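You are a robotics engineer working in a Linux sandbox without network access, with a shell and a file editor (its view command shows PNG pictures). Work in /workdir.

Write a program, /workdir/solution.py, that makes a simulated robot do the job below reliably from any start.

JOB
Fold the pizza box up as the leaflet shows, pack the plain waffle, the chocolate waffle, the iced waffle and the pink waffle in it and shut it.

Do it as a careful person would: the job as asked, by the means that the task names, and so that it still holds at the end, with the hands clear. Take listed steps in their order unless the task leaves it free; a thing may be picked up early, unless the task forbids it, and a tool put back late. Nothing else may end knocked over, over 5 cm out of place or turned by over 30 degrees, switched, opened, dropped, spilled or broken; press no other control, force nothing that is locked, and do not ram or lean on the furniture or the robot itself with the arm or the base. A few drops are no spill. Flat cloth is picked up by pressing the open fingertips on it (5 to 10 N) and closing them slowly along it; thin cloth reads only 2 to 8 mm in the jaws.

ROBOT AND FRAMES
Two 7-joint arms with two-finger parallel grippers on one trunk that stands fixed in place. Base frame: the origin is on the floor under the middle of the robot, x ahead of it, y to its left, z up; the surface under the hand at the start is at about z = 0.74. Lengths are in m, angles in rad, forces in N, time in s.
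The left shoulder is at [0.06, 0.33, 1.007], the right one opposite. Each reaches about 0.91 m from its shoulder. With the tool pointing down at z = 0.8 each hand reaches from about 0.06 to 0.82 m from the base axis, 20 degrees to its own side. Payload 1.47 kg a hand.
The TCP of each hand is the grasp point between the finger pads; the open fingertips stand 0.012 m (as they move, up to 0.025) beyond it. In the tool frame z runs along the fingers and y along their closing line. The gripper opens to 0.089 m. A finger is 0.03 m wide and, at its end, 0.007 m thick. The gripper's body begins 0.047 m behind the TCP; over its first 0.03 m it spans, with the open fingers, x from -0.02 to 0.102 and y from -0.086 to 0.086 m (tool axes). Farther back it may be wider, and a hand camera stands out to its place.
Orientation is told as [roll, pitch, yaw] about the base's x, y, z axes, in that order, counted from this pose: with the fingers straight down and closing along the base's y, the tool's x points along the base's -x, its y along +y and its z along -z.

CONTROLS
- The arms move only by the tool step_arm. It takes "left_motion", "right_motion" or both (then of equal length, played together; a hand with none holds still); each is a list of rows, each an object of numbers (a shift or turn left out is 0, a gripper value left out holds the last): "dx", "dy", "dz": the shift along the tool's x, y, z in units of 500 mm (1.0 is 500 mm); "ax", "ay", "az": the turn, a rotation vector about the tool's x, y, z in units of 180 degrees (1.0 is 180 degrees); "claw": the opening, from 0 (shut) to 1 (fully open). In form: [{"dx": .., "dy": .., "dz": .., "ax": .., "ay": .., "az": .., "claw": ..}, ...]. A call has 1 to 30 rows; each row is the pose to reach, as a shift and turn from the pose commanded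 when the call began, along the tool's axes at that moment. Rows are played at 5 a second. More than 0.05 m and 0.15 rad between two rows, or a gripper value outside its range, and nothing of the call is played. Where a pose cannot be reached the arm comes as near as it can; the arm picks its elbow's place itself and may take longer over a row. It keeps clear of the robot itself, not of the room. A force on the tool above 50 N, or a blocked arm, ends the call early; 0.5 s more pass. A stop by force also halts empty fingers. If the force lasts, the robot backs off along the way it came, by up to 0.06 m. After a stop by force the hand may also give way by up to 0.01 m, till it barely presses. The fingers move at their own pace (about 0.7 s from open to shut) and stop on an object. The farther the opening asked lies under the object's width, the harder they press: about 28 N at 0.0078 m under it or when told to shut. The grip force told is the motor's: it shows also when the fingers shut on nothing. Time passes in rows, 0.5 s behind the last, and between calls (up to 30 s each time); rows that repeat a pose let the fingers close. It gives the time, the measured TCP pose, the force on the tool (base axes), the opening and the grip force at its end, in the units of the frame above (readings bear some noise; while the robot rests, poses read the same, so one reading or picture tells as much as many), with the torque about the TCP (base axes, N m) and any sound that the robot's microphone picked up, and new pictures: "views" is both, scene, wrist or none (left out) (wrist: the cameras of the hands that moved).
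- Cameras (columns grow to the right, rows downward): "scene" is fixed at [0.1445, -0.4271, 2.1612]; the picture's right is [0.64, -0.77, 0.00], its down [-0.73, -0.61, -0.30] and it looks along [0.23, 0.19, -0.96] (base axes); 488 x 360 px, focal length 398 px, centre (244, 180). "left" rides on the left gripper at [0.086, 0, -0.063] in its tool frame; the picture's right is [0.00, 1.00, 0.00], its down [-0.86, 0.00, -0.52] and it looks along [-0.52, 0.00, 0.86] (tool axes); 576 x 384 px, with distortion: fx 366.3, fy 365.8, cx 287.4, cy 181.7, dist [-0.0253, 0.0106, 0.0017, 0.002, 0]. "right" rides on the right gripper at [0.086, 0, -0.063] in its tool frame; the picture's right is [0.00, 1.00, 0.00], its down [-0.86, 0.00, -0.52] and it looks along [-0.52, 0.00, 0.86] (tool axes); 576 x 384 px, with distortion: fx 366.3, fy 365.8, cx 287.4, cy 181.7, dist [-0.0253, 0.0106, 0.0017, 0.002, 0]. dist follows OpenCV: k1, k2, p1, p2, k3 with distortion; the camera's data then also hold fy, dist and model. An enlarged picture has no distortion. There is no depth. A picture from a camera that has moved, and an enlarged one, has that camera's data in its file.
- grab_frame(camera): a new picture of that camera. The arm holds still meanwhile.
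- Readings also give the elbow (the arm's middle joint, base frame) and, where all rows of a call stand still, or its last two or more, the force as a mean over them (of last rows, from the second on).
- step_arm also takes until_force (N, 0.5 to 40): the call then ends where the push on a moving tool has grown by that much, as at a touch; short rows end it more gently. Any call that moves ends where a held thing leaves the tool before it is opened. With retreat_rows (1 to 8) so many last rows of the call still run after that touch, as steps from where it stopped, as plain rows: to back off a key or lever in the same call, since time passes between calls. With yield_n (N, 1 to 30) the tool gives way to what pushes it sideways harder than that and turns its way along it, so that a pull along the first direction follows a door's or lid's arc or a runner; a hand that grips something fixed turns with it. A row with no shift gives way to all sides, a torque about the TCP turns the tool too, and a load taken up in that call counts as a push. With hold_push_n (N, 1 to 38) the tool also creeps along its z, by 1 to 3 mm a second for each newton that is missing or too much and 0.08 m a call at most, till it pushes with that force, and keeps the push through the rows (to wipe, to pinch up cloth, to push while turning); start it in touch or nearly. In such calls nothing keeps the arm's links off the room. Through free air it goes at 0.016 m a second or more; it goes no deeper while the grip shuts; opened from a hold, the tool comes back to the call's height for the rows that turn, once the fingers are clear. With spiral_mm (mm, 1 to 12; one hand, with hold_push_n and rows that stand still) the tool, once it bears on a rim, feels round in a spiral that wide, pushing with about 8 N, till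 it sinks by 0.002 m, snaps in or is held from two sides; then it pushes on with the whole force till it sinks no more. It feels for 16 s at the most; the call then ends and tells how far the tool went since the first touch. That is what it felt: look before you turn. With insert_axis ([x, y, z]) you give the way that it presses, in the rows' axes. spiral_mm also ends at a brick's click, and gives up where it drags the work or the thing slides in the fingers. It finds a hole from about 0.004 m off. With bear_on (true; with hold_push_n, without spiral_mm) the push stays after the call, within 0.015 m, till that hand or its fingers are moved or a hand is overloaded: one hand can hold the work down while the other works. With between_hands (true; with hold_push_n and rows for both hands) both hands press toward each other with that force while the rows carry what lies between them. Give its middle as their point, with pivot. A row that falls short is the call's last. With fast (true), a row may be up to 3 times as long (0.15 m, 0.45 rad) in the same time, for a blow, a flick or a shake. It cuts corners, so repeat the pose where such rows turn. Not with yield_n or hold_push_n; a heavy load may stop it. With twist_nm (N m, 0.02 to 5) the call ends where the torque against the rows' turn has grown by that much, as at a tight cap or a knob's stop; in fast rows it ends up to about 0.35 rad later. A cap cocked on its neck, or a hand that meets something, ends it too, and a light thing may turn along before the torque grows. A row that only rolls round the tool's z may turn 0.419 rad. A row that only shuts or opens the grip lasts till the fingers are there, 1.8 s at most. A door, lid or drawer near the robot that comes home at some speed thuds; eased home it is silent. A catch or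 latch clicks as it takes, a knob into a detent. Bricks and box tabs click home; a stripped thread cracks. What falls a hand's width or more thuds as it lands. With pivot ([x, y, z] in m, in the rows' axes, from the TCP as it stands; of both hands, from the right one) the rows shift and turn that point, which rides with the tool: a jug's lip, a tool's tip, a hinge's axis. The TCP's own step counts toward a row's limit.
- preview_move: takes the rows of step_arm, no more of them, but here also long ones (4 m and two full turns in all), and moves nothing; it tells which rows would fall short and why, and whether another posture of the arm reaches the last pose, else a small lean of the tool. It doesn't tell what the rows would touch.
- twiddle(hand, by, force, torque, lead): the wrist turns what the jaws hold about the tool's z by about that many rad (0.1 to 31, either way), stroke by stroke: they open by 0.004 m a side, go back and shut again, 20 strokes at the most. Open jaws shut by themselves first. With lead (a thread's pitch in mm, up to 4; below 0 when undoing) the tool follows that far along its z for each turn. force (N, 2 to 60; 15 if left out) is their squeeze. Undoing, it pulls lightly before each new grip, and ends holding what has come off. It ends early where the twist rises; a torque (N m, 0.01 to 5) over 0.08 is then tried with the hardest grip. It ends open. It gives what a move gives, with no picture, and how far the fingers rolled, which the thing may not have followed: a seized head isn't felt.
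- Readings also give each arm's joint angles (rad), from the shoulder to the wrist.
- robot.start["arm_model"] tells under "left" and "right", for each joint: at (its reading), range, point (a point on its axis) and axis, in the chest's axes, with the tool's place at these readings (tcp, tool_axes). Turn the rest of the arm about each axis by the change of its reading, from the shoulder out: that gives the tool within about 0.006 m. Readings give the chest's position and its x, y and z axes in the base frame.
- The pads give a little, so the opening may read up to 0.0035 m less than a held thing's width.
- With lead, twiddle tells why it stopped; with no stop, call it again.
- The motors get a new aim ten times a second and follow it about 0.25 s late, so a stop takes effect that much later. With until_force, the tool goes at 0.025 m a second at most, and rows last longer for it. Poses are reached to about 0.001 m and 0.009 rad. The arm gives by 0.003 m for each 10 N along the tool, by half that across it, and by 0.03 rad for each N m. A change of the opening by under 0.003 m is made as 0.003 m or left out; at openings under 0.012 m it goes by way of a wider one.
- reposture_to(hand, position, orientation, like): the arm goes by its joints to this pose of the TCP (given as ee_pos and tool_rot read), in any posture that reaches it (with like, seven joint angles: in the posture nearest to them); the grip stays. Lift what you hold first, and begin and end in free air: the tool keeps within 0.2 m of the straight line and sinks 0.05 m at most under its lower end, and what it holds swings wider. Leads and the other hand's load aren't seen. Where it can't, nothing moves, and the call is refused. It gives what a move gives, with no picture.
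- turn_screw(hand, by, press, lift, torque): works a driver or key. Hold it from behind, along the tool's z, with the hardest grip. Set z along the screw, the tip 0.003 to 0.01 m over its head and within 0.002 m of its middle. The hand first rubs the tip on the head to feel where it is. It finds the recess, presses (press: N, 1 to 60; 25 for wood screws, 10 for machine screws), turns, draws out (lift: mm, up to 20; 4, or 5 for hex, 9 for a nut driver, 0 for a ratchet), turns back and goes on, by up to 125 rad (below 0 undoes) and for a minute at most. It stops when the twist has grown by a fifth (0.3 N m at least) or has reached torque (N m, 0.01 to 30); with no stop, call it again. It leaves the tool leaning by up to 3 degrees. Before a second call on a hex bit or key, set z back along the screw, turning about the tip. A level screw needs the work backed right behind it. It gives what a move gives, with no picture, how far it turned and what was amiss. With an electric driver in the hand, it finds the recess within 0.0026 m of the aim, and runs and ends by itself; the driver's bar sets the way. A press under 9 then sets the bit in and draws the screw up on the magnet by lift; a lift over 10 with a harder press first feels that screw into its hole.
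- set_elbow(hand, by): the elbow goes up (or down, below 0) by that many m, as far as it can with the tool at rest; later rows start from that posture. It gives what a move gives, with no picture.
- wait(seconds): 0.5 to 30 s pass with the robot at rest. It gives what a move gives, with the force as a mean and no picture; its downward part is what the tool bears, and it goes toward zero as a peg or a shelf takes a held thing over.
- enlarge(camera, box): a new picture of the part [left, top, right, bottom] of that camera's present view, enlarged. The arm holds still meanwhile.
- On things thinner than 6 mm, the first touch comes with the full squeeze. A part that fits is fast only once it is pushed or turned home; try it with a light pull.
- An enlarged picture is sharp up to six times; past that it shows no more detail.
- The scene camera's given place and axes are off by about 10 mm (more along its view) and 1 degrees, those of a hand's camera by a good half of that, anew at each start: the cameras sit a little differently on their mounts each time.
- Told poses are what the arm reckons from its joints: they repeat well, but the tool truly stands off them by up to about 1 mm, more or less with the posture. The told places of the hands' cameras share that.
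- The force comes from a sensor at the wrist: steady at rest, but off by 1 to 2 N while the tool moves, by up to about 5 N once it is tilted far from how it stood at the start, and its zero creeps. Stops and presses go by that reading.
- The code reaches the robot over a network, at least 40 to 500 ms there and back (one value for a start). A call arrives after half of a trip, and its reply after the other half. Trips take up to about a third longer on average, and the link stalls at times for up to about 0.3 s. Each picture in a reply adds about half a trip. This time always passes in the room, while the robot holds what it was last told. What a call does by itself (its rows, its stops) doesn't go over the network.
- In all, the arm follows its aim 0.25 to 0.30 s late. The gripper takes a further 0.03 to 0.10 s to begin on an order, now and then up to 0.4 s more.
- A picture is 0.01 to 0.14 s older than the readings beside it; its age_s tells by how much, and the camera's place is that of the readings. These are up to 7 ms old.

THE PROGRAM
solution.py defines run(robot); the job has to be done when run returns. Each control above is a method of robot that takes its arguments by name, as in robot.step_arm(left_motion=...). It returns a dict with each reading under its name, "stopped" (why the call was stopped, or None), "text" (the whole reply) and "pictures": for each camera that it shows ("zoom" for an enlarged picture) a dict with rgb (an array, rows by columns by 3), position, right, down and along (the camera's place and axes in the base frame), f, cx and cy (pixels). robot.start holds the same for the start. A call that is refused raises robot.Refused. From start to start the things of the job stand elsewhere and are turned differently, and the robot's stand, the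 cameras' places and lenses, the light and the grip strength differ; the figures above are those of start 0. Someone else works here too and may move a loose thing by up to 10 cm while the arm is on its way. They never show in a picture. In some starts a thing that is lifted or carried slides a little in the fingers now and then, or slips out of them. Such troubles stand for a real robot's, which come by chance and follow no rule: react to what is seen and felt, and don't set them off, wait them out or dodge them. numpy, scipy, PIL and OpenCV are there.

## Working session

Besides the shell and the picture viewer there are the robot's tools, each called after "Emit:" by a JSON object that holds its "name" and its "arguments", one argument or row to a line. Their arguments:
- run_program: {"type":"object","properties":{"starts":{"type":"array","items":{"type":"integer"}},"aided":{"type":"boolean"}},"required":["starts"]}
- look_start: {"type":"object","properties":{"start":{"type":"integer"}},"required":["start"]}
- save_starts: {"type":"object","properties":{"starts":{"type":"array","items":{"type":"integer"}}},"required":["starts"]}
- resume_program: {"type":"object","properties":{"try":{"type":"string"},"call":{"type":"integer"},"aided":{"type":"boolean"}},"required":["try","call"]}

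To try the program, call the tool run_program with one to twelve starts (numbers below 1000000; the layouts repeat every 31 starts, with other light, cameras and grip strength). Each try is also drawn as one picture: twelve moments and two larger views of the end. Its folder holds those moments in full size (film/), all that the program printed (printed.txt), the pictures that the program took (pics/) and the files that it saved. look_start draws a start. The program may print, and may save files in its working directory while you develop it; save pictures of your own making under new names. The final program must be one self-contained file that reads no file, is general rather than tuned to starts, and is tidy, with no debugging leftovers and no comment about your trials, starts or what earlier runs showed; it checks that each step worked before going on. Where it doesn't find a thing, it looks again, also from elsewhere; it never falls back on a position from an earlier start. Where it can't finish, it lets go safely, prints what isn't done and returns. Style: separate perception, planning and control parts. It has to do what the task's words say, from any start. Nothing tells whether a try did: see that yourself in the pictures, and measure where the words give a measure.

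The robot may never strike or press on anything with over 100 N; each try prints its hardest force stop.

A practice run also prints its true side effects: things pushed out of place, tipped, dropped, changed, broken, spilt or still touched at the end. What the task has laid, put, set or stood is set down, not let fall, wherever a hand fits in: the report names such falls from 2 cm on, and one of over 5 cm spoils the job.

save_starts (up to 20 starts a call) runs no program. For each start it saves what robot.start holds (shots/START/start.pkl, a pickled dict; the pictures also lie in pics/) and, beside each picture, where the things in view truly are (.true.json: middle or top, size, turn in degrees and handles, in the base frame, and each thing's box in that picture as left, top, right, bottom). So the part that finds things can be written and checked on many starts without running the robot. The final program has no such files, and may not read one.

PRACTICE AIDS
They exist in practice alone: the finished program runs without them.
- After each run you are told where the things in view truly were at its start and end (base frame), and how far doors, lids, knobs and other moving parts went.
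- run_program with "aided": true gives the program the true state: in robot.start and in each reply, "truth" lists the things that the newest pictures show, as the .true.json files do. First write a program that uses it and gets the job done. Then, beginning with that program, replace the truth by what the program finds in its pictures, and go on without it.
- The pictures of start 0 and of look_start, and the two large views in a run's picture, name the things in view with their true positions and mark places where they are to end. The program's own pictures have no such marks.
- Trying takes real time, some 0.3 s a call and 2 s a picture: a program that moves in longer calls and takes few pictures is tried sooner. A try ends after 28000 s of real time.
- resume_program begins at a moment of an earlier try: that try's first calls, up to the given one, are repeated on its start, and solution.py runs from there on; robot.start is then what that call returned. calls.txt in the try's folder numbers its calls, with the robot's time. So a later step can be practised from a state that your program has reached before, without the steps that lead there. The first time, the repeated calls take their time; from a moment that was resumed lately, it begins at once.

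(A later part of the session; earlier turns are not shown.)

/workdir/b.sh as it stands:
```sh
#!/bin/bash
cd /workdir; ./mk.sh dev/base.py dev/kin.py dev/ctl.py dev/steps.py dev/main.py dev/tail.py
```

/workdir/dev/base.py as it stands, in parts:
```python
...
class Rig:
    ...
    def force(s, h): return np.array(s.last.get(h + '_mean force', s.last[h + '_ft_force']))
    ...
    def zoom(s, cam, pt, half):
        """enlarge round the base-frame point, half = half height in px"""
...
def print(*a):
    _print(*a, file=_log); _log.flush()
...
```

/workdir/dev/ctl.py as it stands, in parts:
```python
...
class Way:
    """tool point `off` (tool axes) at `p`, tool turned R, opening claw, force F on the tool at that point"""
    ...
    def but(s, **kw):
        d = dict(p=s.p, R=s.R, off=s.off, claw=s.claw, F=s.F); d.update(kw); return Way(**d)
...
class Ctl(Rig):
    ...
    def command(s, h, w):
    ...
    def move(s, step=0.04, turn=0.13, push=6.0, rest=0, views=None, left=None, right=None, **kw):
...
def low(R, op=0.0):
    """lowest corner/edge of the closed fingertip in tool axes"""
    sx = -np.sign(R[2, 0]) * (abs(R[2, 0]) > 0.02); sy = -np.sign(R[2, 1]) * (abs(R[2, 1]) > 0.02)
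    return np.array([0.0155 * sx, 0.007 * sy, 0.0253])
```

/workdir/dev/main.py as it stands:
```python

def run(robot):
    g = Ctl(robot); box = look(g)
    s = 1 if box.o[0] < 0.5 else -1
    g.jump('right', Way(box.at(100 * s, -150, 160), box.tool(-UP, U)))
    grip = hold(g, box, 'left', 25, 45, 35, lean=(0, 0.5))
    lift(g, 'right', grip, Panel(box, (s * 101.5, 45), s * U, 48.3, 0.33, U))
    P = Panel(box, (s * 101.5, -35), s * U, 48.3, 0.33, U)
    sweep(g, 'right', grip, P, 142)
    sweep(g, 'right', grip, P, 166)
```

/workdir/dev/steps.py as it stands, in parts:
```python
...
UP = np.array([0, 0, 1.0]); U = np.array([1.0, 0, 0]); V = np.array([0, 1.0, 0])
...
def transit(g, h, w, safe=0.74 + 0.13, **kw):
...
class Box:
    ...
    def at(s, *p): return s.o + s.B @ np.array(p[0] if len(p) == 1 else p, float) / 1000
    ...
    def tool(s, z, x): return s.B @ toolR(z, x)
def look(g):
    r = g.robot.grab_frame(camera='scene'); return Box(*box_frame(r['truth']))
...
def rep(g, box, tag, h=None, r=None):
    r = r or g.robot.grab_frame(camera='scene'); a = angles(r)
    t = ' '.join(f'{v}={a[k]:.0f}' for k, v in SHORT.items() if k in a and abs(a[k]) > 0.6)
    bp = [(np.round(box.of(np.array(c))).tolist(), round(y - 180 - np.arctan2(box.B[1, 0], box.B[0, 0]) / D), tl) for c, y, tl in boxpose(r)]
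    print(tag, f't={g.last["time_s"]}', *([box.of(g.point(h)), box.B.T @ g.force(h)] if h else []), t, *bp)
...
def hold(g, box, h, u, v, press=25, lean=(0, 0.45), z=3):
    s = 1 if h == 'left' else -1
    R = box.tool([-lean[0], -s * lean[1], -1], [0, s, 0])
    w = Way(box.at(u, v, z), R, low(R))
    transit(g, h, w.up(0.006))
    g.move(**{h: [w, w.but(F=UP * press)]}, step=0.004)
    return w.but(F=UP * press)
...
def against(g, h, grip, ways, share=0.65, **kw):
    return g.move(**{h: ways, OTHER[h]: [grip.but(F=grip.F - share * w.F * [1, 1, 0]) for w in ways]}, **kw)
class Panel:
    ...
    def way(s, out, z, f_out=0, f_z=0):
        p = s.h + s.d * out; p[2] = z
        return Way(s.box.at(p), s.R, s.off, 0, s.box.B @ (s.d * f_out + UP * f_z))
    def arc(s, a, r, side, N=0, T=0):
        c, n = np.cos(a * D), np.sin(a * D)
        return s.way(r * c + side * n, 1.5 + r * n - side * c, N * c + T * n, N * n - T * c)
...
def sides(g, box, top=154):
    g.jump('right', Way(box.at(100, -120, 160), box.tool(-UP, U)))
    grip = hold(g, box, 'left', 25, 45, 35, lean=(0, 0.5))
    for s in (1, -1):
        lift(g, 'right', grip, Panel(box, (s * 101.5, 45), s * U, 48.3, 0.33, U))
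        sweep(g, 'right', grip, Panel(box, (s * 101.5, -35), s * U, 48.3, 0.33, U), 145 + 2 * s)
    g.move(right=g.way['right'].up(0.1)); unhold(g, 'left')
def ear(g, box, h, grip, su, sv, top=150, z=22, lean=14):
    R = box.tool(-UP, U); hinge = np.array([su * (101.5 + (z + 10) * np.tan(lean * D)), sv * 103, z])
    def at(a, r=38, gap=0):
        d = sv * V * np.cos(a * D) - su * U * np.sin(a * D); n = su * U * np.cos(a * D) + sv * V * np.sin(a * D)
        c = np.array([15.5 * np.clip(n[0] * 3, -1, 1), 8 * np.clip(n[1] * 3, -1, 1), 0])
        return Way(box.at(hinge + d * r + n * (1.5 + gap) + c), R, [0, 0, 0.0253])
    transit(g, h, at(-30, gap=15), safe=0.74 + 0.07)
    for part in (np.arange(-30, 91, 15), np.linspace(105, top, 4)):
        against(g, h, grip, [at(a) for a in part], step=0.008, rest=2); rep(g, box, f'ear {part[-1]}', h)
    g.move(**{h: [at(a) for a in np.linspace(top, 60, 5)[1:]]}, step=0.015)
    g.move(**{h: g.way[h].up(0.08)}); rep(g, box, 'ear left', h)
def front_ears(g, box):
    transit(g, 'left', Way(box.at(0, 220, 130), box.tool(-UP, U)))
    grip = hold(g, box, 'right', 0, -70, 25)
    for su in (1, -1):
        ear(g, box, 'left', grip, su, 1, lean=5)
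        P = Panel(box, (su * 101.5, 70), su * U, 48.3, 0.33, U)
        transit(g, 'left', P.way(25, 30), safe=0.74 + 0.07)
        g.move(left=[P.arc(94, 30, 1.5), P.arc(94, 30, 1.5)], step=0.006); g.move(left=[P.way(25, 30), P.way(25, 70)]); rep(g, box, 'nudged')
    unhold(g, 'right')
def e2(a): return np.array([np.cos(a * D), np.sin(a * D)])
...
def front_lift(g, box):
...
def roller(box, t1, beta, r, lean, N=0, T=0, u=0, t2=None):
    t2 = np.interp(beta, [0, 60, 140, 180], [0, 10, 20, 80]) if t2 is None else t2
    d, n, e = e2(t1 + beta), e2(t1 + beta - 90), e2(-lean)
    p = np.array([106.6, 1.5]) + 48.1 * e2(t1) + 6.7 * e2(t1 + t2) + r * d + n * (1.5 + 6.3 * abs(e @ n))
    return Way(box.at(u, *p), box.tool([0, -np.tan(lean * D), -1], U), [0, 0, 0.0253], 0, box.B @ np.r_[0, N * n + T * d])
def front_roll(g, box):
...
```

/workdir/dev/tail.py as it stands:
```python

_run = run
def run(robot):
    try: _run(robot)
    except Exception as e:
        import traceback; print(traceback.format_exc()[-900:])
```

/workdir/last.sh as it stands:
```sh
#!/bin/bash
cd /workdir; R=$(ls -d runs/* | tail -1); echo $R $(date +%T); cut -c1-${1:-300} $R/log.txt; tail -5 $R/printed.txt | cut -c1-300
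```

Emit:
{"name": "run_program", "arguments": {
  "starts": [10,20,12,30],
  "aided": true
}}

```text
start 10: the program ran to its end; ended at 54 s after 21 calls; force stops 0; side effects: picnic is still touched; picture: runs/032_start10/film.png
truly, at the start (base frame, m): pizza box middle [0.565, -0.108, 0.741], turned -177.0 degrees; plain waffle middle [0.585, 0.347, 0.757], turned 157.0 degrees; pizza box inside top [0.566, -0.11, 0.743], turned -177.0 degrees; chocolate waffle middle [0.664, 0.308, 0.757], turned 152.0 degrees; iced waffle middle [0.53, 0.235, 0.757], turned 150.0 degrees; pink waffle middle [0.608, 0.196, 0.757], turned 156.0 degrees; pizza box right side middle [0.44, -0.114, 0.741], turned to 0.0 degrees (shut 90.0, open 0.0); waffle board middle [0.597, 0.272, 0.744], turned 154.0 degrees; pizza box right back ear middle [0.446, -0.244, 0.741], turned to 0.0 degrees (shut 90.0, open 0.0); pizza box right front ear middle [0.434, 0.018, 0.741], turned to -0.0 degrees (shut 90.0, open 0.0); pizza box back wall middle [0.571, -0.239, 0.741], turned to -0.0 degrees (shut 90.0, open 0.0); pizza box front wall middle [0.56, 0.022, 0.741], turned to -0.0 degrees (shut 90.0, open 0.0); pizza box inner wall middle [0.557, 0.076, 0.741], turned to 0.0 degrees (shut 90.0, open 0.0); pizza box wall top middle [0.559, 0.05, 0.741], turned to 0.0 degrees (shut 90.0, open 0.0); pizza box right lid wing middle [0.461, -0.373, 0.741], turned to 0.0 degrees (shut 90.0, open 0.0); pizza box left side middle [0.691, -0.103, 0.741], turned to 0.0 degrees (shut 90.0, open 0.0)
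truly, at the end (base frame, m): pizza box middle [0.566, -0.108, 0.741], turned -177.0 degrees; plain waffle middle [0.585, 0.347, 0.757], turned 157.0 degrees; pizza box inside top [0.566, -0.11, 0.743], turned -177.0 degrees; chocolate waffle middle [0.664, 0.308, 0.757], turned 152.0 degrees; iced waffle middle [0.53, 0.235, 0.757], turned 150.0 degrees; pink waffle middle [0.608, 0.196, 0.757], turned 156.0 degrees; pizza box right side middle [0.464, -0.113, 0.766], turned to 89.7 degrees (shut 90.0, open 0.0); pizza box front wall middle [0.56, 0.022, 0.741], turned to 0.0 degrees (shut 90.0, open 0.0); pizza box right back ear middle [0.452, -0.237, 0.765], turned to -40.8 degrees (shut 90.0, open 0.0); pizza box left side middle [0.691, -0.103, 0.741], turned to 0.0 degrees (shut 90.0, open 0.0); pizza box wall top middle [0.558, 0.05, 0.742], turned to -0.0 degrees (shut 90.0, open 0.0); pizza box left front ear middle [0.685, 0.03, 0.742], turned to 0.0 degrees (shut 90.0, open 0.0); pizza box inner wall middle [0.557, 0.077, 0.742], turned to -0.0 degrees (shut 90.0, open 0.0); pizza box right front ear middle [0.439, 0.011, 0.765], turned to -40.8 degrees (shut 90.0, open 0.0); pizza box back wall middle [0.572, -0.239, 0.742], turned to 0.0 degrees (shut 90.0, open 0.0); pizza box left back ear middle [0.697, -0.233, 0.742], turned to 0.0 degrees (shut 90.0, open 0.0)
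truly, parts that move: pizza box right side turns from 90 (shut) to 0 (open) degrees: 0 at the start, 0 to 161.7 on the way, 89.7 at the end; pizza box right back ear turns from 90 (shut) to 0 (open) degrees: 0 at the start, -78.9 to 0 on the way, -40.8 at the end; pizza box right front ear turns from 90 (shut) to 0 (open) degrees: -0 at the start, -78.9 to -0 on the way, -40.8 at the end; pizza box back wall turns from 90 (shut) to 0 (open) degrees: -0 at the start, -0 to -0 on the way, 0 at the end; pizza box front wall turns from 90 (shut) to 0 (open) degrees: -0 at the start, -0 to -0 on the way, 0 at the end; pizza box inner wall turns from 90 (shut) to 0 (open) degrees: 0 at the start, 0 to 0 on the way, -0 at the end; pizza box wall top turns from 90 (shut) to 0 (open) degrees: 0 at the start, 0 to 0 on the way, -0 at the end; pizza box right lid wing turns from 90 (shut) to 0 (open) degrees: 0 at the start, 0 to 0 on the way, 0 at the end

start 20: the program ran to its end; ended at 51 s after 21 calls; force stops 0; side effects: picnic is still touched; picture: runs/032_start20/film.png
truly, at the start (base frame, m): pizza box middle [0.45, -0.22, 0.741], turned -178.0 degrees; plain waffle middle [0.689, 0.23, 0.757], turned 129.0 degrees; pizza box inside top [0.45, -0.221, 0.743], turned -178.0 degrees; chocolate waffle middle [0.741, 0.159, 0.757], turned 124.0 degrees; iced waffle middle [0.588, 0.156, 0.757], turned 122.0 degrees; pink waffle middle [0.64, 0.085, 0.757], turned 128.0 degrees; pizza box front wall middle [0.444, -0.089, 0.741], turned to -0.0 degrees (shut 90.0, open 0.0); pizza box wall top middle [0.443, -0.062, 0.741], turned to 0.0 degrees (shut 90.0, open 0.0); pizza box inner wall middle [0.442, -0.035, 0.741], turned to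 0.0 degrees (shut 90.0, open 0.0); pizza box right front ear middle [0.318, -0.093, 0.741], turned to -0.0 degrees (shut 90.0, open 0.0); pizza box right side middle [0.324, -0.225, 0.741], turned to 0.0 degrees (shut 90.0, open 0.0); pizza box left front ear middle [0.569, -0.082, 0.741], turned to -0.0 degrees (shut 90.0, open 0.0); pizza box left side middle [0.575, -0.214, 0.741], turned to 0.0 degrees (shut 90.0, open 0.0); pizza box back wall middle [0.455, -0.35, 0.741], turned to -0.0 degrees (shut 90.0, open 0.0); pizza box right back ear middle [0.33, -0.355, 0.741], turned to 0.0 degrees (shut 90.0, open 0.0); waffle board middle [0.665, 0.157, 0.744], turned 126.0 degrees
truly, at the end (base frame, m): pizza box middle [0.449, -0.22, 0.741], turned -178.0 degrees; plain waffle middle [0.689, 0.23, 0.757], turned 129.0 degrees; pizza box inside top [0.449, -0.221, 0.743], turned -178.0 degrees; chocolate waffle middle [0.741, 0.159, 0.757], turned 124.0 degrees; iced waffle middle [0.588, 0.156, 0.757], turned 122.0 degrees; pink waffle middle [0.64, 0.085, 0.757], turned 128.0 degrees; pizza box left side middle [0.551, -0.215, 0.766], turned to 88.7 degrees (shut 90.0, open 0.0); pizza box front wall middle [0.444, -0.089, 0.741], turned to 0.0 degrees (shut 90.0, open 0.0); pizza box left back ear middle [0.574, -0.338, 0.765], turned to -40.3 degrees (shut 90.0, open 0.0); pizza box wall top middle [0.443, -0.062, 0.742], turned to -0.0 degrees (shut 90.0, open 0.0); pizza box left front ear middle [0.565, -0.089, 0.765], turned to -40.3 degrees (shut 90.0, open 0.0); pizza box inner wall middle [0.442, -0.035, 0.742], turned to -0.0 degrees (shut 90.0, open 0.0); pizza box right side middle [0.324, -0.225, 0.742], turned to 0.0 degrees (shut 90.0, open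 0.0); pizza box right front ear middle [0.318, -0.093, 0.742], turned to -0.0 degrees (shut 90.0, open 0.0); pizza box leaflet middle [0.822, -0.234, 0.873], turned -85.0 degrees; pizza box right back ear middle [0.33, -0.355, 0.742], turned to 0.0 degrees (shut 90.0, open 0.0)
truly, parts that move: pizza box front wall turns from 90 (shut) to 0 (open) degrees: -0 at the start, -0 to -0 on the way, 0 at the end; pizza box wall top turns from 90 (shut) to 0 (open) degrees: 0 at the start, 0 to 0 on the way, -0 at the end; pizza box inner wall turns from 90 (shut) to 0 (open) degrees: 0 at the start, 0 to 0 on the way, -0 at the end; pizza box right front ear turns from 90 (shut) to 0 (open) degrees: -0 at the start, -0 to -0 on the way, -0 at the end; pizza box right side turns from 90 (shut) to 0 (open) degrees: 0 at the start, 0 to 0 on the way, 0 at the end; pizza box left front ear turns from 90 (shut) to 0 (open) degrees: -0 at the start, -78.9 to -0 on the way, -40.3 at the end; pizza box left side turns from 90 (shut) to 0 (open) degrees: 0 at the start, 0 to 161.6 on the way, 88.7 at the end; pizza box back wall turns from 90 (shut) to 0 (open) degrees: -0 at the start, -0 to -0 on the way, 0 at the end

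start 12: the program ran to its end; ended at 21 s after 6 calls; force stops 0; side effects: picnic is still touched; picture: runs/032_start12/film.png
truly, at the start (base frame, m): pizza box middle [0.578, -0.081, 0.741], turned 167.0 degrees; plain waffle middle [0.463, 0.358, 0.757], turned -158.0 degrees; pizza box inside top [0.577, -0.082, 0.743], turned 167.0 degrees; chocolate waffle middle [0.547, 0.386, 0.757], turned -163.0 degrees; iced waffle middle [0.503, 0.239, 0.757], turned -165.0 degrees; pink waffle middle [0.586, 0.267, 0.757], turned -159.0 degrees; pizza box right side middle [0.456, -0.052, 0.741], turned to 0.0 degrees (shut 90.0, open 0.0); waffle board middle [0.525, 0.312, 0.744], turned -161.0 degrees; pizza box right back ear middle [0.426, -0.179, 0.741], turned to 0.0 degrees (shut 90.0, open 0.0); pizza box right front ear middle [0.486, 0.077, 0.741], turned to -0.0 degrees (shut 90.0, open 0.0); pizza box back wall middle [0.548, -0.208, 0.741], turned to -0.0 degrees (shut 90.0, open 0.0); pizza box front wall middle [0.608, 0.047, 0.741], turned to -0.0 degrees (shut 90.0, open 0.0); pizza box wall top middle [0.614, 0.073, 0.741], turned to 0.0 degrees (shut 90.0, open 0.0); pizza box right lid wing middle [0.406, -0.307, 0.741], turned to 0.0 degrees (shut 90.0, open 0.0); pizza box inner wall middle [0.62, 0.1, 0.741], turned to 0.0 degrees (shut 90.0, open 0.0)
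truly, at the end (base frame, m): pizza box middle [0.578, -0.081, 0.741], turned 167.0 degrees; plain waffle middle [0.463, 0.358, 0.757], turned -158.0 degrees; pizza box inside top [0.577, -0.082, 0.743], turned 167.0 degrees; chocolate waffle middle [0.547, 0.386, 0.757], turned -163.0 degrees; iced waffle middle [0.503, 0.239, 0.757], turned -165.0 degrees; pink waffle middle [0.586, 0.267, 0.757], turned -159.0 degrees; pizza box front wall middle [0.608, 0.047, 0.742], turned to 0.0 degrees (shut 90.0, open 0.0); pizza box left side middle [0.7, -0.109, 0.741], turned to 0.0 degrees (shut 90.0, open 0.0); pizza box wall top middle [0.614, 0.073, 0.742], turned to -0.0 degrees (shut 90.0, open 0.0); pizza box left front ear middle [0.73, 0.02, 0.742], turned to 0.0 degrees (shut 90.0, open 0.0); pizza box right side middle [0.456, -0.052, 0.741], turned to 0.0 degrees (shut 90.0, open 0.0); pizza box inner wall middle [0.62, 0.1, 0.742], turned to -0.0 degrees (shut 90.0, open 0.0); pizza box back wall middle [0.548, -0.208, 0.741], turned to 0.0 degrees (shut 90.0, open 0.0); pizza box right front ear middle [0.486, 0.077, 0.742], turned to 0.0 degrees (shut 90.0, open 0.0); pizza box right back ear middle [0.426, -0.179, 0.742], turned to 0.0 degrees (shut 90.0, open 0.0); pizza box left back ear middle [0.67, -0.236, 0.741], turned to 0.0 degrees (shut 90.0, open 0.0)
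truly, parts that move: pizza box right side turns from 90 (shut) to 0 (open) degrees: 0 at the start, 0 to 0 on the way, 0 at the end; pizza box right back ear turns from 90 (shut) to 0 (open) degrees: 0 at the start, 0 to 0 on the way, 0 at the end; pizza box right front ear turns from 90 (shut) to 0 (open) degrees: -0 at the start, -0 to -0 on the way, 0 at the end; pizza box back wall turns from 90 (shut) to 0 (open) degrees: -0 at the start, -0 to -0 on the way, 0 at the end; pizza box front wall turns from 90 (shut) to 0 (open) degrees: -0 at the start, -0 to -0 on the way, 0 at the end; pizza box wall top turns from 90 (shut) to 0 (open) degrees: 0 at the start, 0 to 0 on the way, -0 at the end; pizza box right lid wing turns from 90 (shut) to 0 (open) degrees: 0 at the start, 0 to 0 on the way, 0 at the end; pizza box inner wall turns from 90 (shut) to 0 (open) degrees: 0 at the start, 0 to 0 on the way, -0 at the end

start 30: the program ran to its end; ended at 56 s after 21 calls; force stops 0; side effects: picnic is still touched; picture: runs/032_start30/film.png
truly, at the start (base frame, m): pizza box middle [0.46, -0.209, 0.741], turned -179.0 degrees; plain waffle middle [0.736, 0.215, 0.757], turned 87.0 degrees; pizza box inside top [0.46, -0.211, 0.743], turned -179.0 degrees; chocolate waffle middle [0.726, 0.127, 0.757], turned 82.0 degrees; iced waffle middle [0.611, 0.228, 0.757], turned 80.0 degrees; pink waffle middle [0.602, 0.141, 0.757], turned 86.0 degrees; pizza box right side middle [0.334, -0.212, 0.741], turned to 0.0 degrees (shut 90.0, open 0.0); pizza box front wall middle [0.457, -0.078, 0.741], turned to -0.0 degrees (shut 90.0, open 0.0); pizza box right front ear middle [0.331, -0.079, 0.741], turned to -0.0 degrees (shut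 90.0, open 0.0); pizza box back wall middle [0.462, -0.34, 0.741], turned to -0.0 degrees (shut 90.0, open 0.0); pizza box wall top middle [0.456, -0.051, 0.741], turned to 0.0 degrees (shut 90.0, open 0.0); pizza box left side middle [0.585, -0.207, 0.741], turned to 0.0 degrees (shut 90.0, open 0.0); pizza box right back ear middle [0.337, -0.342, 0.741], turned to 0.0 degrees (shut 90.0, open 0.0); pizza box inner wall middle [0.456, -0.024, 0.741], turned to 0.0 degrees (shut 90.0, open 0.0); pizza box left front ear middle [0.582, -0.074, 0.741], turned to -0.0 degrees (shut 90.0, open 0.0); pizza box left back ear middle [0.588, -0.337, 0.741], turned to 0.0 degrees (shut 90.0, open 0.0)
truly, at the end (base frame, m): pizza box middle [0.459, -0.209, 0.741], turned -179.0 degrees; plain waffle middle [0.736, 0.215, 0.757], turned 87.0 degrees; pizza box inside top [0.459, -0.211, 0.743], turned -179.0 degrees; chocolate waffle middle [0.726, 0.127, 0.757], turned 82.0 degrees; iced waffle middle [0.611, 0.228, 0.757], turned 80.0 degrees; pink waffle middle [0.602, 0.141, 0.757], turned 86.0 degrees; pizza box left side middle [0.56, -0.207, 0.766], turned to 90.9 degrees (shut 90.0, open 0.0); pizza box front wall middle [0.457, -0.078, 0.741], turned to 0.0 degrees (shut 90.0, open 0.0); pizza box left back ear middle [0.581, -0.33, 0.766], turned to -41.5 degrees (shut 90.0, open 0.0); pizza box wall top middle [0.456, -0.051, 0.742], turned to -0.0 degrees (shut 90.0, open 0.0); pizza box left front ear middle [0.577, -0.082, 0.766], turned to -41.5 degrees (shut 90.0, open 0.0); pizza box inner wall middle [0.456, -0.024, 0.742], turned to -0.0 degrees (shut 90.0, open 0.0); pizza box right side middle [0.334, -0.212, 0.742], turned to 0.0 degrees (shut 90.0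, open 0.0); pizza box right front ear middle [0.331, -0.079, 0.742], turned to -0.0 degrees (shut 90.0, open 0.0); pizza box back wall middle [0.462, -0.34, 0.742], turned to 0.0 degrees (shut 90.0, open 0.0); pizza box leaflet middle [0.839, -0.204, 0.873], turned -92.0 degrees
truly, parts that move: pizza box right side turns from 90 (shut) to 0 (open) degrees: 0 at the start, 0 to 0 on the way, 0 at the end; pizza box front wall turns from 90 (shut) to 0 (open) degrees: -0 at the start, -0 to -0 on the way, 0 at the end; pizza box right front ear turns from 90 (shut) to 0 (open) degrees: -0 at the start, -0 to -0 on the way, -0 at the end; pizza box back wall turns from 90 (shut) to 0 (open) degrees: -0 at the start, -0 to -0 on the way, 0 at the end; pizza box wall top turns from 90 (shut) to 0 (open) degrees: 0 at the start, 0 to 0 on the way, -0 at the end; pizza box left side turns from 90 (shut) to 0 (open) degrees: 0 at the start, 0 to 161.7 on the way, 90.9 at the end; pizza box right back ear turns from 90 (shut) to 0 (open) degrees: 0 at the start, 0 to 0 on the way, 0 at the end; pizza box inner wall turns from 90 (shut) to 0 (open) degrees: 0 at the start, 0 to 0 on the way, -0 at the end
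```

```bash
cd /workdir; for r in $(ls -d runs/* | tail -4); do echo $r; grep -v "posture\|^  File\|^    " $r/log.txt | cut -c1-170; done
```

```text
runs/032_start10
lifted t=27.5 [-133.5   44.6   34.3] [-12.3   1.2   3.8] RS=46 ([0.0, 0.0, 1.0], -360, 0)
swept t=37.7 [-69.8 -34.9  26.7] [-9.  -0.1  7.5] RS=142 RF=-14 RB=-14 ([1.0, -0.0, 1.0], -360, 0)
left t=40.9 [-140.1  -34.8   32.7] [0.2 0.1 0.3] RS=75 RF=-2 RB=-2 ([1.0, -0.0, 1.0], -360, 0)
swept t=50.2 [-59.7 -34.5  14.9] [-8.1 -0.6 27.4] RS=162 RF=-79 RB=-79 ([1.0, -0.0, 1.0], -360, 0)
left t=53.8 [-140.9  -34.8   32.9] [0.  0.2 0. ] RS=90 RF=-41 RB=-41 ([1.0, -0.0, 1.0], -360, 0)
runs/032_start12
  note: ['right hand out of reach, approached as far as the arm can: row 6 (row 6: the arm would meet the other arm; short by 0.007 m and 0.0 rad)']
Traceback (most recent call last):
<run_path>.Stop

runs/032_start20
lifted t=26.6 [133.6  44.9  33.6] [17.1 -0.3  8.9] LS=46 ([-1.0, 0.0, 1.0], -360, 0)
swept t=35.8 [ 67.6 -35.3  27.7] [ 7.4 -0.7  8.8] LS=142 LF=-15 LB=-15 ([-1.0, 0.0, 1.0], -360, 0)
left t=38.8 [139.9 -35.2  32.4] [ 0.1  0.2 -0.3] LS=74 LF=-3 LB=-3 ([-1.0, 0.0, 1.0], -360, 0)
swept t=47.6 [ 60.1 -35.5  14.8] [ 5.8 -0.8 26.6] LS=162 LF=-79 LB=-79 ([-1.0, 0.0, 1.0], -360, 0)
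left t=51.0 [139.5 -34.9  33. ] [-0.2  0.3 -0.6] LS=89 LF=-40 LB=-40 ([-1.0, 0.0, 1.0], -360, 0)
runs/032_start30
lifted t=28.2 [134.4  44.7  34. ] [17.5 -0.7  9.9] LS=46 ([-1.0, 0.0, 1.0], -360, 0)
swept t=38.2 [ 68.1 -35.3  27.7] [ 8.9 -0.1  7.6] LS=142 LF=-17 LB=-16 ([-1.0, 0.0, 1.0], -360, 0)
left t=41.7 [138.8 -34.4  32.6] [-0.1  0.1 -0.1] LS=76 LF=-5 LB=-5 ([-1.0, 0.0, 1.0], -360, 0)
swept t=51.7 [ 60.2 -34.8  15. ] [ 6.6 -0.6 27.7] LS=162 LF=-79 LB=-79 ([-1.0, 0.0, 1.0], -360, 0)
left t=55.5 [140.1 -35.6  33.3] [ 0.3 -0.   0.3] LS=91 LF=-42 LB=-42 ([-1.0, 0.0, 1.0], -360, 0)
```

```bash
cd /workdir; python3 - <<'E'
s=open('dev/steps.py').read()
s=s.replace("145 + 2 * s)","166)")
s=s.replace("transit(g, h, at(-30, gap=15), safe=0.74 + 0.07)","transit(g, h, at(-45, gap=14), safe=0.74 + 0.07)")
s=s.replace("np.arange(-30, 91, 15)","np.arange(-45, 91, 15)")
s=s.replace("ear(g, box, 'left', grip, su, 1, lean=5)","ear(g, box, 'left', grip, su, 1, top=168, lean=3)")
s=s.replace("P.arc(94, 30, 1.5), P.arc(94, 30, 1.5)","P.arc(96, 30, 1.5), P.arc(96, 30, 1.5)")
open('dev/steps.py','w').write(s)
open('dev/main.py','w').write('''
def run(robot):
    g = Ctl(robot); box = look(g)
    sides(g, box); print('CALL', g.n)
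    front_ears(g, box); print('CALL', g.n)
    front_lift(g, box)
    front_roll(g, box)
''')
E
./b.sh
```

```text
(no output)
```

Emit:
{"name": "run_program", "arguments": {
  "starts": [21],
  "aided": true
}}

```text
start 21: the program ran to its end; ended at 204 s after 98 calls; force stops 0; side effects: picnic is still touched; picnic inner is still touched; picture: runs/033_start21/film.png
truly, at the start (base frame, m): pizza box middle [0.503, -0.113, 0.741], turned 180.0 degrees; plain waffle middle [0.554, 0.261, 0.757], turned 6.0 degrees; pizza box inside top [0.503, -0.115, 0.743], turned 180.0 degrees; chocolate waffle middle [0.466, 0.256, 0.757], turned 1.0 degrees; iced waffle middle [0.547, 0.386, 0.757], turned -1.0 degrees; pink waffle middle [0.459, 0.381, 0.757], turned 5.0 degrees; pizza box right front ear middle [0.378, 0.02, 0.741], turned to -0.0 degrees (shut 90.0, open 0.0); waffle board middle [0.506, 0.321, 0.744], turned 3.0 degrees; pizza box right side middle [0.378, -0.113, 0.741], turned to 0.0 degrees (shut 90.0, open 0.0); pizza box front wall middle [0.503, 0.018, 0.741], turned to -0.0 degrees (shut 90.0, open 0.0); pizza box wall top middle [0.503, 0.045, 0.741], turned to 0.0 degrees (shut 90.0, open 0.0); pizza box inner wall middle [0.503, 0.072, 0.741], turned to 0.0 degrees (shut 90.0, open 0.0); pizza box right back ear middle [0.378, -0.243, 0.741], turned to 0.0 degrees (shut 90.0, open 0.0); pizza box back wall middle [0.503, -0.244, 0.741], turned to -0.0 degrees (shut 90.0, open 0.0); pizza box left front ear middle [0.629, 0.02, 0.741], turned to -0.0 degrees (shut 90.0, open 0.0); pizza box left side middle [0.629, -0.113, 0.741], turned to 0.0 degrees (shut 90.0, open 0.0)
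truly, at the end (base frame, m): pizza box middle [0.503, -0.113, 0.741], turned 180.0 degrees; plain waffle middle [0.554, 0.261, 0.757], turned 6.0 degrees; pizza box inside top [0.503, -0.115, 0.743], turned 180.0 degrees; chocolate waffle middle [0.466, 0.256, 0.757], turned 1.0 degrees; iced waffle middle [0.547, 0.386, 0.757], turned -1.0 degrees; pink waffle middle [0.459, 0.381, 0.757], turned 5.0 degrees; pizza box inner wall middle [0.503, -0.019, 0.774], turned to 137.5 degrees (shut 90.0, open 0.0); pizza box wall top middle [0.503, -0.008, 0.793], turned to 19.1 degrees (shut 90.0, open 0.0); pizza box front wall middle [0.503, -0.007, 0.766], turned to 90.7 degrees (shut 90.0, open 0.0); pizza box left front ear middle [0.576, -0.01, 0.765], turned to 90.1 degrees (shut 90.0, open 0.0); pizza box right front ear middle [0.431, -0.01, 0.765], turned to 90.1 degrees (shut 90.0, open 0.0); pizza box back wall middle [0.503, -0.244, 0.741], turned to 0.0 degrees (shut 90.0, open 0.0); pizza box right side middle [0.402, -0.113, 0.766], turned to 90.3 degrees (shut 90.0, open 0.0); pizza box left side middle [0.605, -0.113, 0.766], turned to 90.3 degrees (shut 90.0, open 0.0); pizza box right back ear middle [0.384, -0.237, 0.766], turned to -41.2 degrees (shut 90.0, open 0.0); pizza box left back ear middle [0.623, -0.237, 0.766], turned to -41.1 degrees (shut 90.0, open 0.0)
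truly, parts that move: pizza box right front ear turns from 90 (shut) to 0 (open) degrees: -0 at the start, -78.9 to 166.6 on the way, 90.1 at the end; pizza box right side turns from 90 (shut) to 0 (open) degrees: 0 at the start, 0 to 161.8 on the way, 90.3 at the end; pizza box front wall turns from 90 (shut) to 0 (open) degrees: -0 at the start, -0.1 to 90.7 on the way, 90.7 at the end; pizza box wall top turns from 90 (shut) to 0 (open) degrees: 0 at the start, 0 to 19.1 on the way, 19.1 at the end; pizza box inner wall turns from 90 (shut) to 0 (open) degrees: 0 at the start, 0 to 139.3 on the way, 137.5 at the end; pizza box right back ear turns from 90 (shut) to 0 (open) degrees: 0 at the start, -78.9 to 0 on the way, -41.2 at the end; pizza box back wall turns from 90 (shut) to 0 (open) degrees: -0 at the start, -0 to -0 on the way, 0 at the end; pizza box left front ear turns from 90 (shut) to 0 (open) degrees: -0 at the start, -78.9 to 164.8 on the way, 90.1 at the end
```

```bash
cd /workdir; ./last.sh 200 | grep -v "^  File\|^    "
```

```text
runs/033_start21 22:07:03
  posture right [ 0.2  0.3 -0.   1.8  0.   1.   0.2] [0.23, 0.339, -0.061, 1.803, 0.028, 1.004, 0.155] None
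lifted t=28.2 [135.4  44.6  34.2] [18.6 -0.3 10.4] LS=46 ([0.0, 0.0, 1.0], 0, 0)
swept t=39.9 [ 60.8 -35.3  15.2] [ 6.6 -1.7 27.8] LS=162 LF=-79 LB=-79 ([0.0, 0.0, 1.0], 0, 0)
left t=43.6 [139.9 -35.3  33.6] [0.3 0.  0.4] LS=89 LF=-41 LB=-41 ([0.0, 0.0, 1.0], 0, 0)
lifted t=55.8 [-133.8   44.6   34.2] [-13.9  -0.4   6.4] LS=89 RS=47 LF=-41 LB=-41 ([0.0, 0.0, 1.0], 0, 0)
swept t=67.4 [-61.7 -35.4  14.3] [-12.2  -3.   30.5] LS=89 RS=162 LF=-41 RF=-79 LB=-41 RB=-79 ([1.0, 0.0, 1.0], -360, 0)
left t=71.2 [-139.7  -35.1   33. ] [0.1 0.  0.3] LS=89 RS=90 LF=-41 RF=-41 LB=-41 RB=-41 ([1.0, 0.0, 1.0], -360, 0)
CALL 23
ear 90 t=96.8 [ 65.2 112.5  22.4] [0.1 0.8 0.3] LS=90 RS=90 LF=101 RF=-41 LB=-41 RB=-41 ([1.0, 0.0, 1.0], -360, 0)
ear 168.0 t=100.0 [78.1 71.3 22.7] [-0.5  0.2  0.1] LS=82 RS=90 LF=165 LB=-41 RB=-41 ([1.0, 0.0, 1.0], -360, 0)
ear left t=104.8 [ 86.4 130.8 101.5] [ 0.   0.6 -0.5] LS=82 RS=90 LF=88 LB=-41 RB=-41 ([1.0, 0.0, 1.0], -360, 0)
nudged t=111.0 LS=90 RS=90 LF=88 LB=-41 RB=-41 ([0.0, 0.0, 1.0], -360, 0)
ear 90 t=119.6 [-64.6 112.8  22. ] [-0.   0.9 -0.2] LS=90 RS=90 LF=88 RF=100 LB=-41 RB=-41 ([0.0, 0.0, 1.0], -360, 0)
ear 168.0 t=122.8 [-78.1  71.1  22.2] [0.7 0.4 0.2] LS=90 RS=83 LF=88 RF=166 LB=-41 RB=-41 ([0.0, 0.0, 1.0], -360, 0)
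ear left t=127.5 [-86.3 131.  101.5] [ 0.   0.2 -0.4] LS=90 RS=83 LF=88 RF=89 LB=-41 RB=-41 ([0.0, 0.0, 1.0], -360, 0)
nudged t=133.1 LS=90 RS=90 LF=88 RF=89 LB=-41 RB=-41 ([1.0, 0.0, 1.0], -360, 0)
CALL 44
pre t=150.2 [  0.1 206.4  -0.3] [-0.3 20.8  0.7] LS=90 RS=90 LF=88 RF=89 LB=-41 RB=-41 ([0.0, 0.0, 1.0], -360, 0)
lift t=153.0 [  0.1 204.   15.5] [-1.2 20.4  3.3] LS=90 RS=90 LF=88 RF=89 LB=-41 RB=-41 WT=9 IW=9 ([0.0, 0.0, 1.0], -360, 0)
lift t=155.6 [  0.1 195.3  31.6] [-2.2 19.3 10.5] LS=90 RS=90 LF=88 RF=89 LB=-41 RB=-41 WT=14 IW=27 ([0.0, 0.0, 1.0], -360, 0)
lift t=158.6 [  0.3 176.5  44.1] [ 1.   8.8 13.3] LS=90 RS=90 LF=88 RF=89 LB=-41 RB=-41 WT=8 IW=63 ([0.0, 0.0, 1.0], -360, 0)
off t=160.9 [ -0.3 211.9  41.6] [ 0.1  0.3 -0.3] LS=90 RS=90 LF=88 RF=89 LB=-41 RB=-41 IW=30 ([0.0, 0.0, 1.0], -360, 0)
CALL 54
A t=179.6 [  0.1 159.   63.4] [-0.7  1.9 -1. ] LS=90 RS=90 LF=88 RF=89 LB=-41 RB=-41 FW=30 WT=8 IW=50 ([0.0, 0.0, 1.0], 0, 0)
B (48, 60) t=183.0 [ -1.2 136.3  73.9] [ 0.5  2.2 -0.4] LS=90 RS=90 LF=88 RF=89 LB=-41 RB=-41 FW=48 WT=9 IW=54 ([0.0, 0.0, 1.0], 0, 0)
B (68, 68) t=186.4 [ -1.7 106.   75.5] [0.  1.6 2.4] LS=90 RS=90 LF=88 RF=89 LB=-41 RB=-41 FW=69 WT=10 IW=57 ([0.0, 0.0, 1.0], 0, 0)
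B (78, 80) t=189.2 [-1.6 90.8 65.6] [-0.7  1.   3.7] LS=90 RS=90 LF=89 RF=89 LB=-41 RB=-41 FW=76 WT=12 IW=73 ([0.0, 0.0, 1.0], 0, 0)
B (82, 100) t=191.8 [-1.6 82.8 52.4] [-1.1  0.8  5.1] LS=90 RS=90 LF=89 RF=89 LB=-41 RB=-41 FW=82 WT=12 IW=94 ([0.0, 0.0, 1.0], 0, 0)
B (84, 120) t=193.9 [-0.8 81.7 42. ] [-0.5  0.1  4.7] LS=90 RS=90 LF=89 RF=89 LB=-41 RB=-41 FW=85 WT=11 IW=114 ([0.0, 0.0, 1.0], 0, 0)
B (86, 140) t=196.2 [-0.4 82.7 34.9] [-0.9 -2.8  8.5] LS=90 RS=90 LF=89 RF=89 LB=-41 RB=-41 FW=87 WT=11 IW=127 ([0.0, 0.0, 1.0], 0, 0)
B (88, 160) t=198.3 [ 0.1 83.5 27.7] [-2.2 -7.  10.1] LS=90 RS=90 LF=90 RF=90 LB=-41 RB=-41 FW=90 WT=11 IW=139 ([0.0, 0.0, 1.0], 0, 0)
B (90, 172) t=200.3 [ 0.7 84.2 26.1] [ -2.6 -10.5  14.8] LS=90 RS=90 LF=90 RF=90 LB=-41 RB=-41 FW=91 WT=14 IW=139 ([0.0, 0.0, 1.0], 0, 0)
B (90, 180) t=202.3 [ 0.9 84.4 25.5] [ -1.3 -17.6  15. ] LS=90 RS=90 LF=90 RF=90 LB=-41 RB=-41 FW=91 WT=16 IW=139 ([0.0, 0.0, 1.0], 0, 0)
CALL 67
```

```bash
cd /workdir; cat >> dev/steps.py <<'E'
def holdway(box, h, u, v, press=25, lean=(0, 0.45), z=3):
    s = 1 if h == 'left' else -1
    R = box.tool([-lean[0], -s * lean[1], -1], [0, s, 0])
    return Way(box.at(u, v, z), R, low(R), F=UP * press)
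def adopt(g, h, w):
    g.way[h] = w; g.cmd[h] = g.command(h, w)[:2]; g.claw[h] = w.claw
E
cat > dev/main.py <<'E'

def run(robot):
    g = Ctl(robot); box = Box([0.503, -0.113, 0.74], np.eye(3))
    w = roller(box, 90, 180, 36, -18, 12); grip = holdway(box, 'right', 0, -60, 25)
    adopt(g, 'left', w); adopt(g, 'right', grip.but(F=grip.F - 0.65 * w.F * [1, 1, 0]))
    grip = grip.but(F=UP * 38)
    for N in (18, 24, 30, 35):
        r = against(g, 'left', grip, [roller(box, 90, 180, 36, -18, N)], share=0.5, step=0.004, push=3, rest=4); rep(g, box, f'N {N}', 'left')
    g.move(left=g.way['left'], right=g.way['right'], views='both')
    g.zoom('right', box.at(0, 98, 10), 60)
E
./b.sh
```

```text
(no output)
```

Emit:
{"name": "resume_program", "arguments": {
  "try": "033_start21",
  "call": 98,
  "aided": true
}}

```text
start 21: the program ran to its end; ended at 213 s after 7 calls; force stops 1, the hardest at 50 N; side effects: picnic is still touched; picnic inner is still touched; picture: runs/034_start21/film.png
truly, at the start (base frame, m): pizza box middle [0.503, -0.113, 0.741], turned 180.0 degrees; plain waffle middle [0.554, 0.261, 0.757], turned 6.0 degrees; pizza box inside top [0.503, -0.115, 0.743], turned 180.0 degrees; chocolate waffle middle [0.466, 0.256, 0.757], turned 1.0 degrees; iced waffle middle [0.547, 0.386, 0.757], turned -1.0 degrees; pink waffle middle [0.459, 0.381, 0.757], turned 5.0 degrees; pizza box right front ear middle [0.378, 0.02, 0.741], turned to -0.0 degrees (shut 90.0, open 0.0); waffle board middle [0.506, 0.321, 0.744], turned 3.0 degrees; pizza box right side middle [0.378, -0.113, 0.741], turned to 0.0 degrees (shut 90.0, open 0.0); pizza box front wall middle [0.503, 0.018, 0.741], turned to -0.0 degrees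 (shut 90.0, open 0.0); pizza box wall top middle [0.503, 0.045, 0.741], turned to 0.0 degrees (shut 90.0, open 0.0); pizza box inner wall middle [0.503, 0.072, 0.741], turned to 0.0 degrees (shut 90.0, open 0.0); pizza box right back ear middle [0.378, -0.243, 0.741], turned to 0.0 degrees (shut 90.0, open 0.0); pizza box back wall middle [0.503, -0.244, 0.741], turned to -0.0 degrees (shut 90.0, open 0.0); pizza box left front ear middle [0.629, 0.02, 0.741], turned to -0.0 degrees (shut 90.0, open 0.0); pizza box left side middle [0.629, -0.113, 0.741], turned to 0.0 degrees (shut 90.0, open 0.0)
truly, at the end (base frame, m): pizza box middle [0.506, -0.094, 0.741], turned 179.0 degrees; plain waffle middle [0.554, 0.261, 0.757], turned 6.0 degrees; pizza box inside top [0.506, -0.096, 0.743], turned 179.0 degrees; chocolate waffle middle [0.466, 0.256, 0.757], turned 1.0 degrees; iced waffle middle [0.547, 0.386, 0.757], turned -1.0 degrees; pink waffle middle [0.459, 0.381, 0.757], turned 5.0 degrees; pizza box inner wall middle [0.507, -0.003, 0.777], turned to 107.0 degrees (shut 90.0, open 0.0); pizza box wall top middle [0.507, 0.014, 0.792], turned to 35.7 degrees (shut 90.0, open 0.0); pizza box front wall middle [0.507, 0.014, 0.766], turned to 85.8 degrees (shut 90.0, open 0.0); pizza box back wall middle [0.504, -0.225, 0.742], turned to 0.1 degrees (shut 90.0, open 0.0); pizza box right front ear middle [0.435, 0.01, 0.765], turned to 89.4 degrees (shut 90.0, open 0.0); pizza box left front ear middle [0.579, 0.008, 0.765], turned to 89.4 degrees (shut 90.0, open 0.0); pizza box right side middle [0.405, -0.093, 0.766], turned to 90.9 degrees (shut 90.0, open 0.0); pizza box left side middle [0.607, -0.096, 0.766], turned to 90.9 degrees (shut 90.0, open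 0.0); pizza box right back ear middle [0.385, -0.216, 0.766], turned to -41.1 degrees (shut 90.0, open 0.0); pizza box left back ear middle [0.623, -0.219, 0.766], turned to -41.0 degrees (shut 90.0, open 0.0)
truly, parts that move: pizza box right front ear turns from 90 (shut) to 0 (open) degrees: -0 at the start, -78.9 to 166.6 on the way, 89.4 at the end; pizza box right side turns from 90 (shut) to 0 (open) degrees: 0 at the start, 0 to 161.8 on the way, 90.9 at the end; pizza box front wall turns from 90 (shut) to 0 (open) degrees: -0 at the start, -0.1 to 90.8 on the way, 85.8 at the end; pizza box wall top turns from 90 (shut) to 0 (open) degrees: 0 at the start, 0 to 56.9 on the way, 35.7 at the end; pizza box inner wall turns from 90 (shut) to 0 (open) degrees: 0 at the start, 0 to 139.3 on the way, 107 at the end; pizza box right back ear turns from 90 (shut) to 0 (open) degrees: 0 at the start, -78.9 to 0 on the way, -41.1 at the end; pizza box back wall turns from 90 (shut) to 0 (open) degrees: -0 at the start, -0 to 0.1 on the way, 0.1 at the end; pizza box left front ear turns from 90 (shut) to 0 (open) degrees: -0 at the start, -78.9 to 164.8 on the way, 89.4 at the end
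```

```bash
cd /workdir; ./last.sh 250 | grep -v "^  File\|^    "
```

```text
runs/034_start21 22:24:30
N 18 t=206.7 [ 0.8 85.9 23.5] [ -1.7 -23.   12.9] LS=90 RS=90 LF=90 RF=90 LB=-41 RB=-41 FW=91 WT=30 IW=133 ([0.0, 0.0, 1.0], 0, 0)
N 24 t=209.0 [ 0.7 87.7 21.7] [ -1.1 -27.3  10.9] LS=91 RS=91 LF=90 RF=90 LB=-41 RB=-41 FW=91 WT=44 IW=128 ([0.0, 0.0, 1.0], 0, 0)
N 30 t=211.4 [ 0.8 89.9 19.8] [ -0.7 -31.5   7.9] LS=91 RS=91 LF=90 RF=90 LB=-41 RB=-41 FW=91 WT=57 IW=122 ([0.0, 0.0, 1.0], 0, 0)
  note: ['stopped in row 5 (right hand): the force on the tool passed its limit at 50 N (the readings are from after the stop); the commanded pose is now the measured one']
Traceback (most recent call last):
<run_path>.Stop
```

```bash
cd /workdir; awk '$2>128 && $2<143' runs/033_start21/calls.txt; cat >> dev/steps.py <<'E'
def wall(t1, t2, t3, r, side=0):
    return np.array([106.6, 1.5]) + 48.1 * e2(t1) + 6.7 * e2(t1 + t2) + r * e2(t1 + t2 + t3) + side * e2(t1 + t2 + t3 - 90)
def front(g, box):
    h = 'left'; grip = hold(g, box, 'right', 0, -60, 30)
    def W(p, edge, F=(0, 0), lean=1):
        return Way(box.at(0, *p), box.tool([0, -np.tan(lean * D), -1], V), [0.0155 * edge, 0, 0.0253], 0, box.B @ [0, F[0], F[1]])
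    def go(ways, tag, step=0.005, share=0.65):
        r = against(g, h, grip, ways, share=share, step=step, push=3, rest=1); rep(g, box, f'{tag} {box.B.T @ g.force("right")}', h); return r
    transit(g, h, W((212, 4), -1))
    go([W((212, 0), -1), W((212, 0), -1, (0, 3)), W((206, 0), -1, (2, 3)), W((206, 0.3), -1, (12, 2))], 'pre', 0.004)
    def up(t1, below, N):
        e = min(t1, 16); p = wall(t1, 0.6 * e, 0.53 * e, 44.6); M = np.interp(t1, [0, 17, 45, 90], [0, 310, 280, 230])
        return W(p - [0, below], -1, (N, -(M - N * (p[1] - 1.5)) / max(p[0] - 106.6, 30)))
    go([up(2, 1.5, 12), up(4, 2, 12), up(8, 2.5, 11), up(16, 4, 9)], 'lift')
    go([up(23, 6, 6), up(30, 8, 5), up(45, 13, 3.5)], 'lift')
    go([up(60, 15, 3), up(75, 15, 2.5), W(wall(91, 9, 8, 31, 1.5), -1, (5, 1))], 'up', 0.008)
    def on(t2, t3, r, edge, N, lean=0):
        return W(wall(91, t2, t3, r, 1.5), edge, N * e2(91 + t2 + t3 - 90), lean)
    go([on(18, 14, 31, -1, 9), on(32, 13, 33, -1, 8), on(46, 12, 36, -1, 7)], 'roll')
    go([on(60, 11, 42, -1, 6), on(72, 10, 46, -1, 5), on(79, 10, 22, 1, 7)], 'roll')
    go([on(95, 12, 24, 1, 8), on(110, 18, 27, 1, 11, -3)], 'roll')
    go([on(113, 32, 30, 1, 10, -5), on(113, 45, 33, 1, 9, -8)], 'roll')
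    print('CALL', g.n)
    for t2, t3, N in ((100, 68, 12), (90, 89, 15), (90, 89, 21), (90, 89, 27)):
        r = go([on(t2, t3, 35, 1, N, -8)], 'home', 0.003, 0.5)
        if 'click' in r['text']: break
    go([on(90, 89, 35, 1, 0, -8), W((80, 25), 1, lean=-8), W((60, 70), 1)], 'free', 0.01)
E
cat > dev/main.py <<'E'

def run(robot):
    g = Ctl(robot); box = Box([0.503, -0.113, 0.74], np.eye(3))
    front(g, box)
E
./b.sh
```

```text
54 129.8 s step_arm
55 131.8 s step_arm
56 133.1 s step_arm
57 133.4 s grab_frame
58 135.7 s step_arm
59 137.9 s step_arm
60 140.0 s step_arm
61 142.4 s step_arm
```

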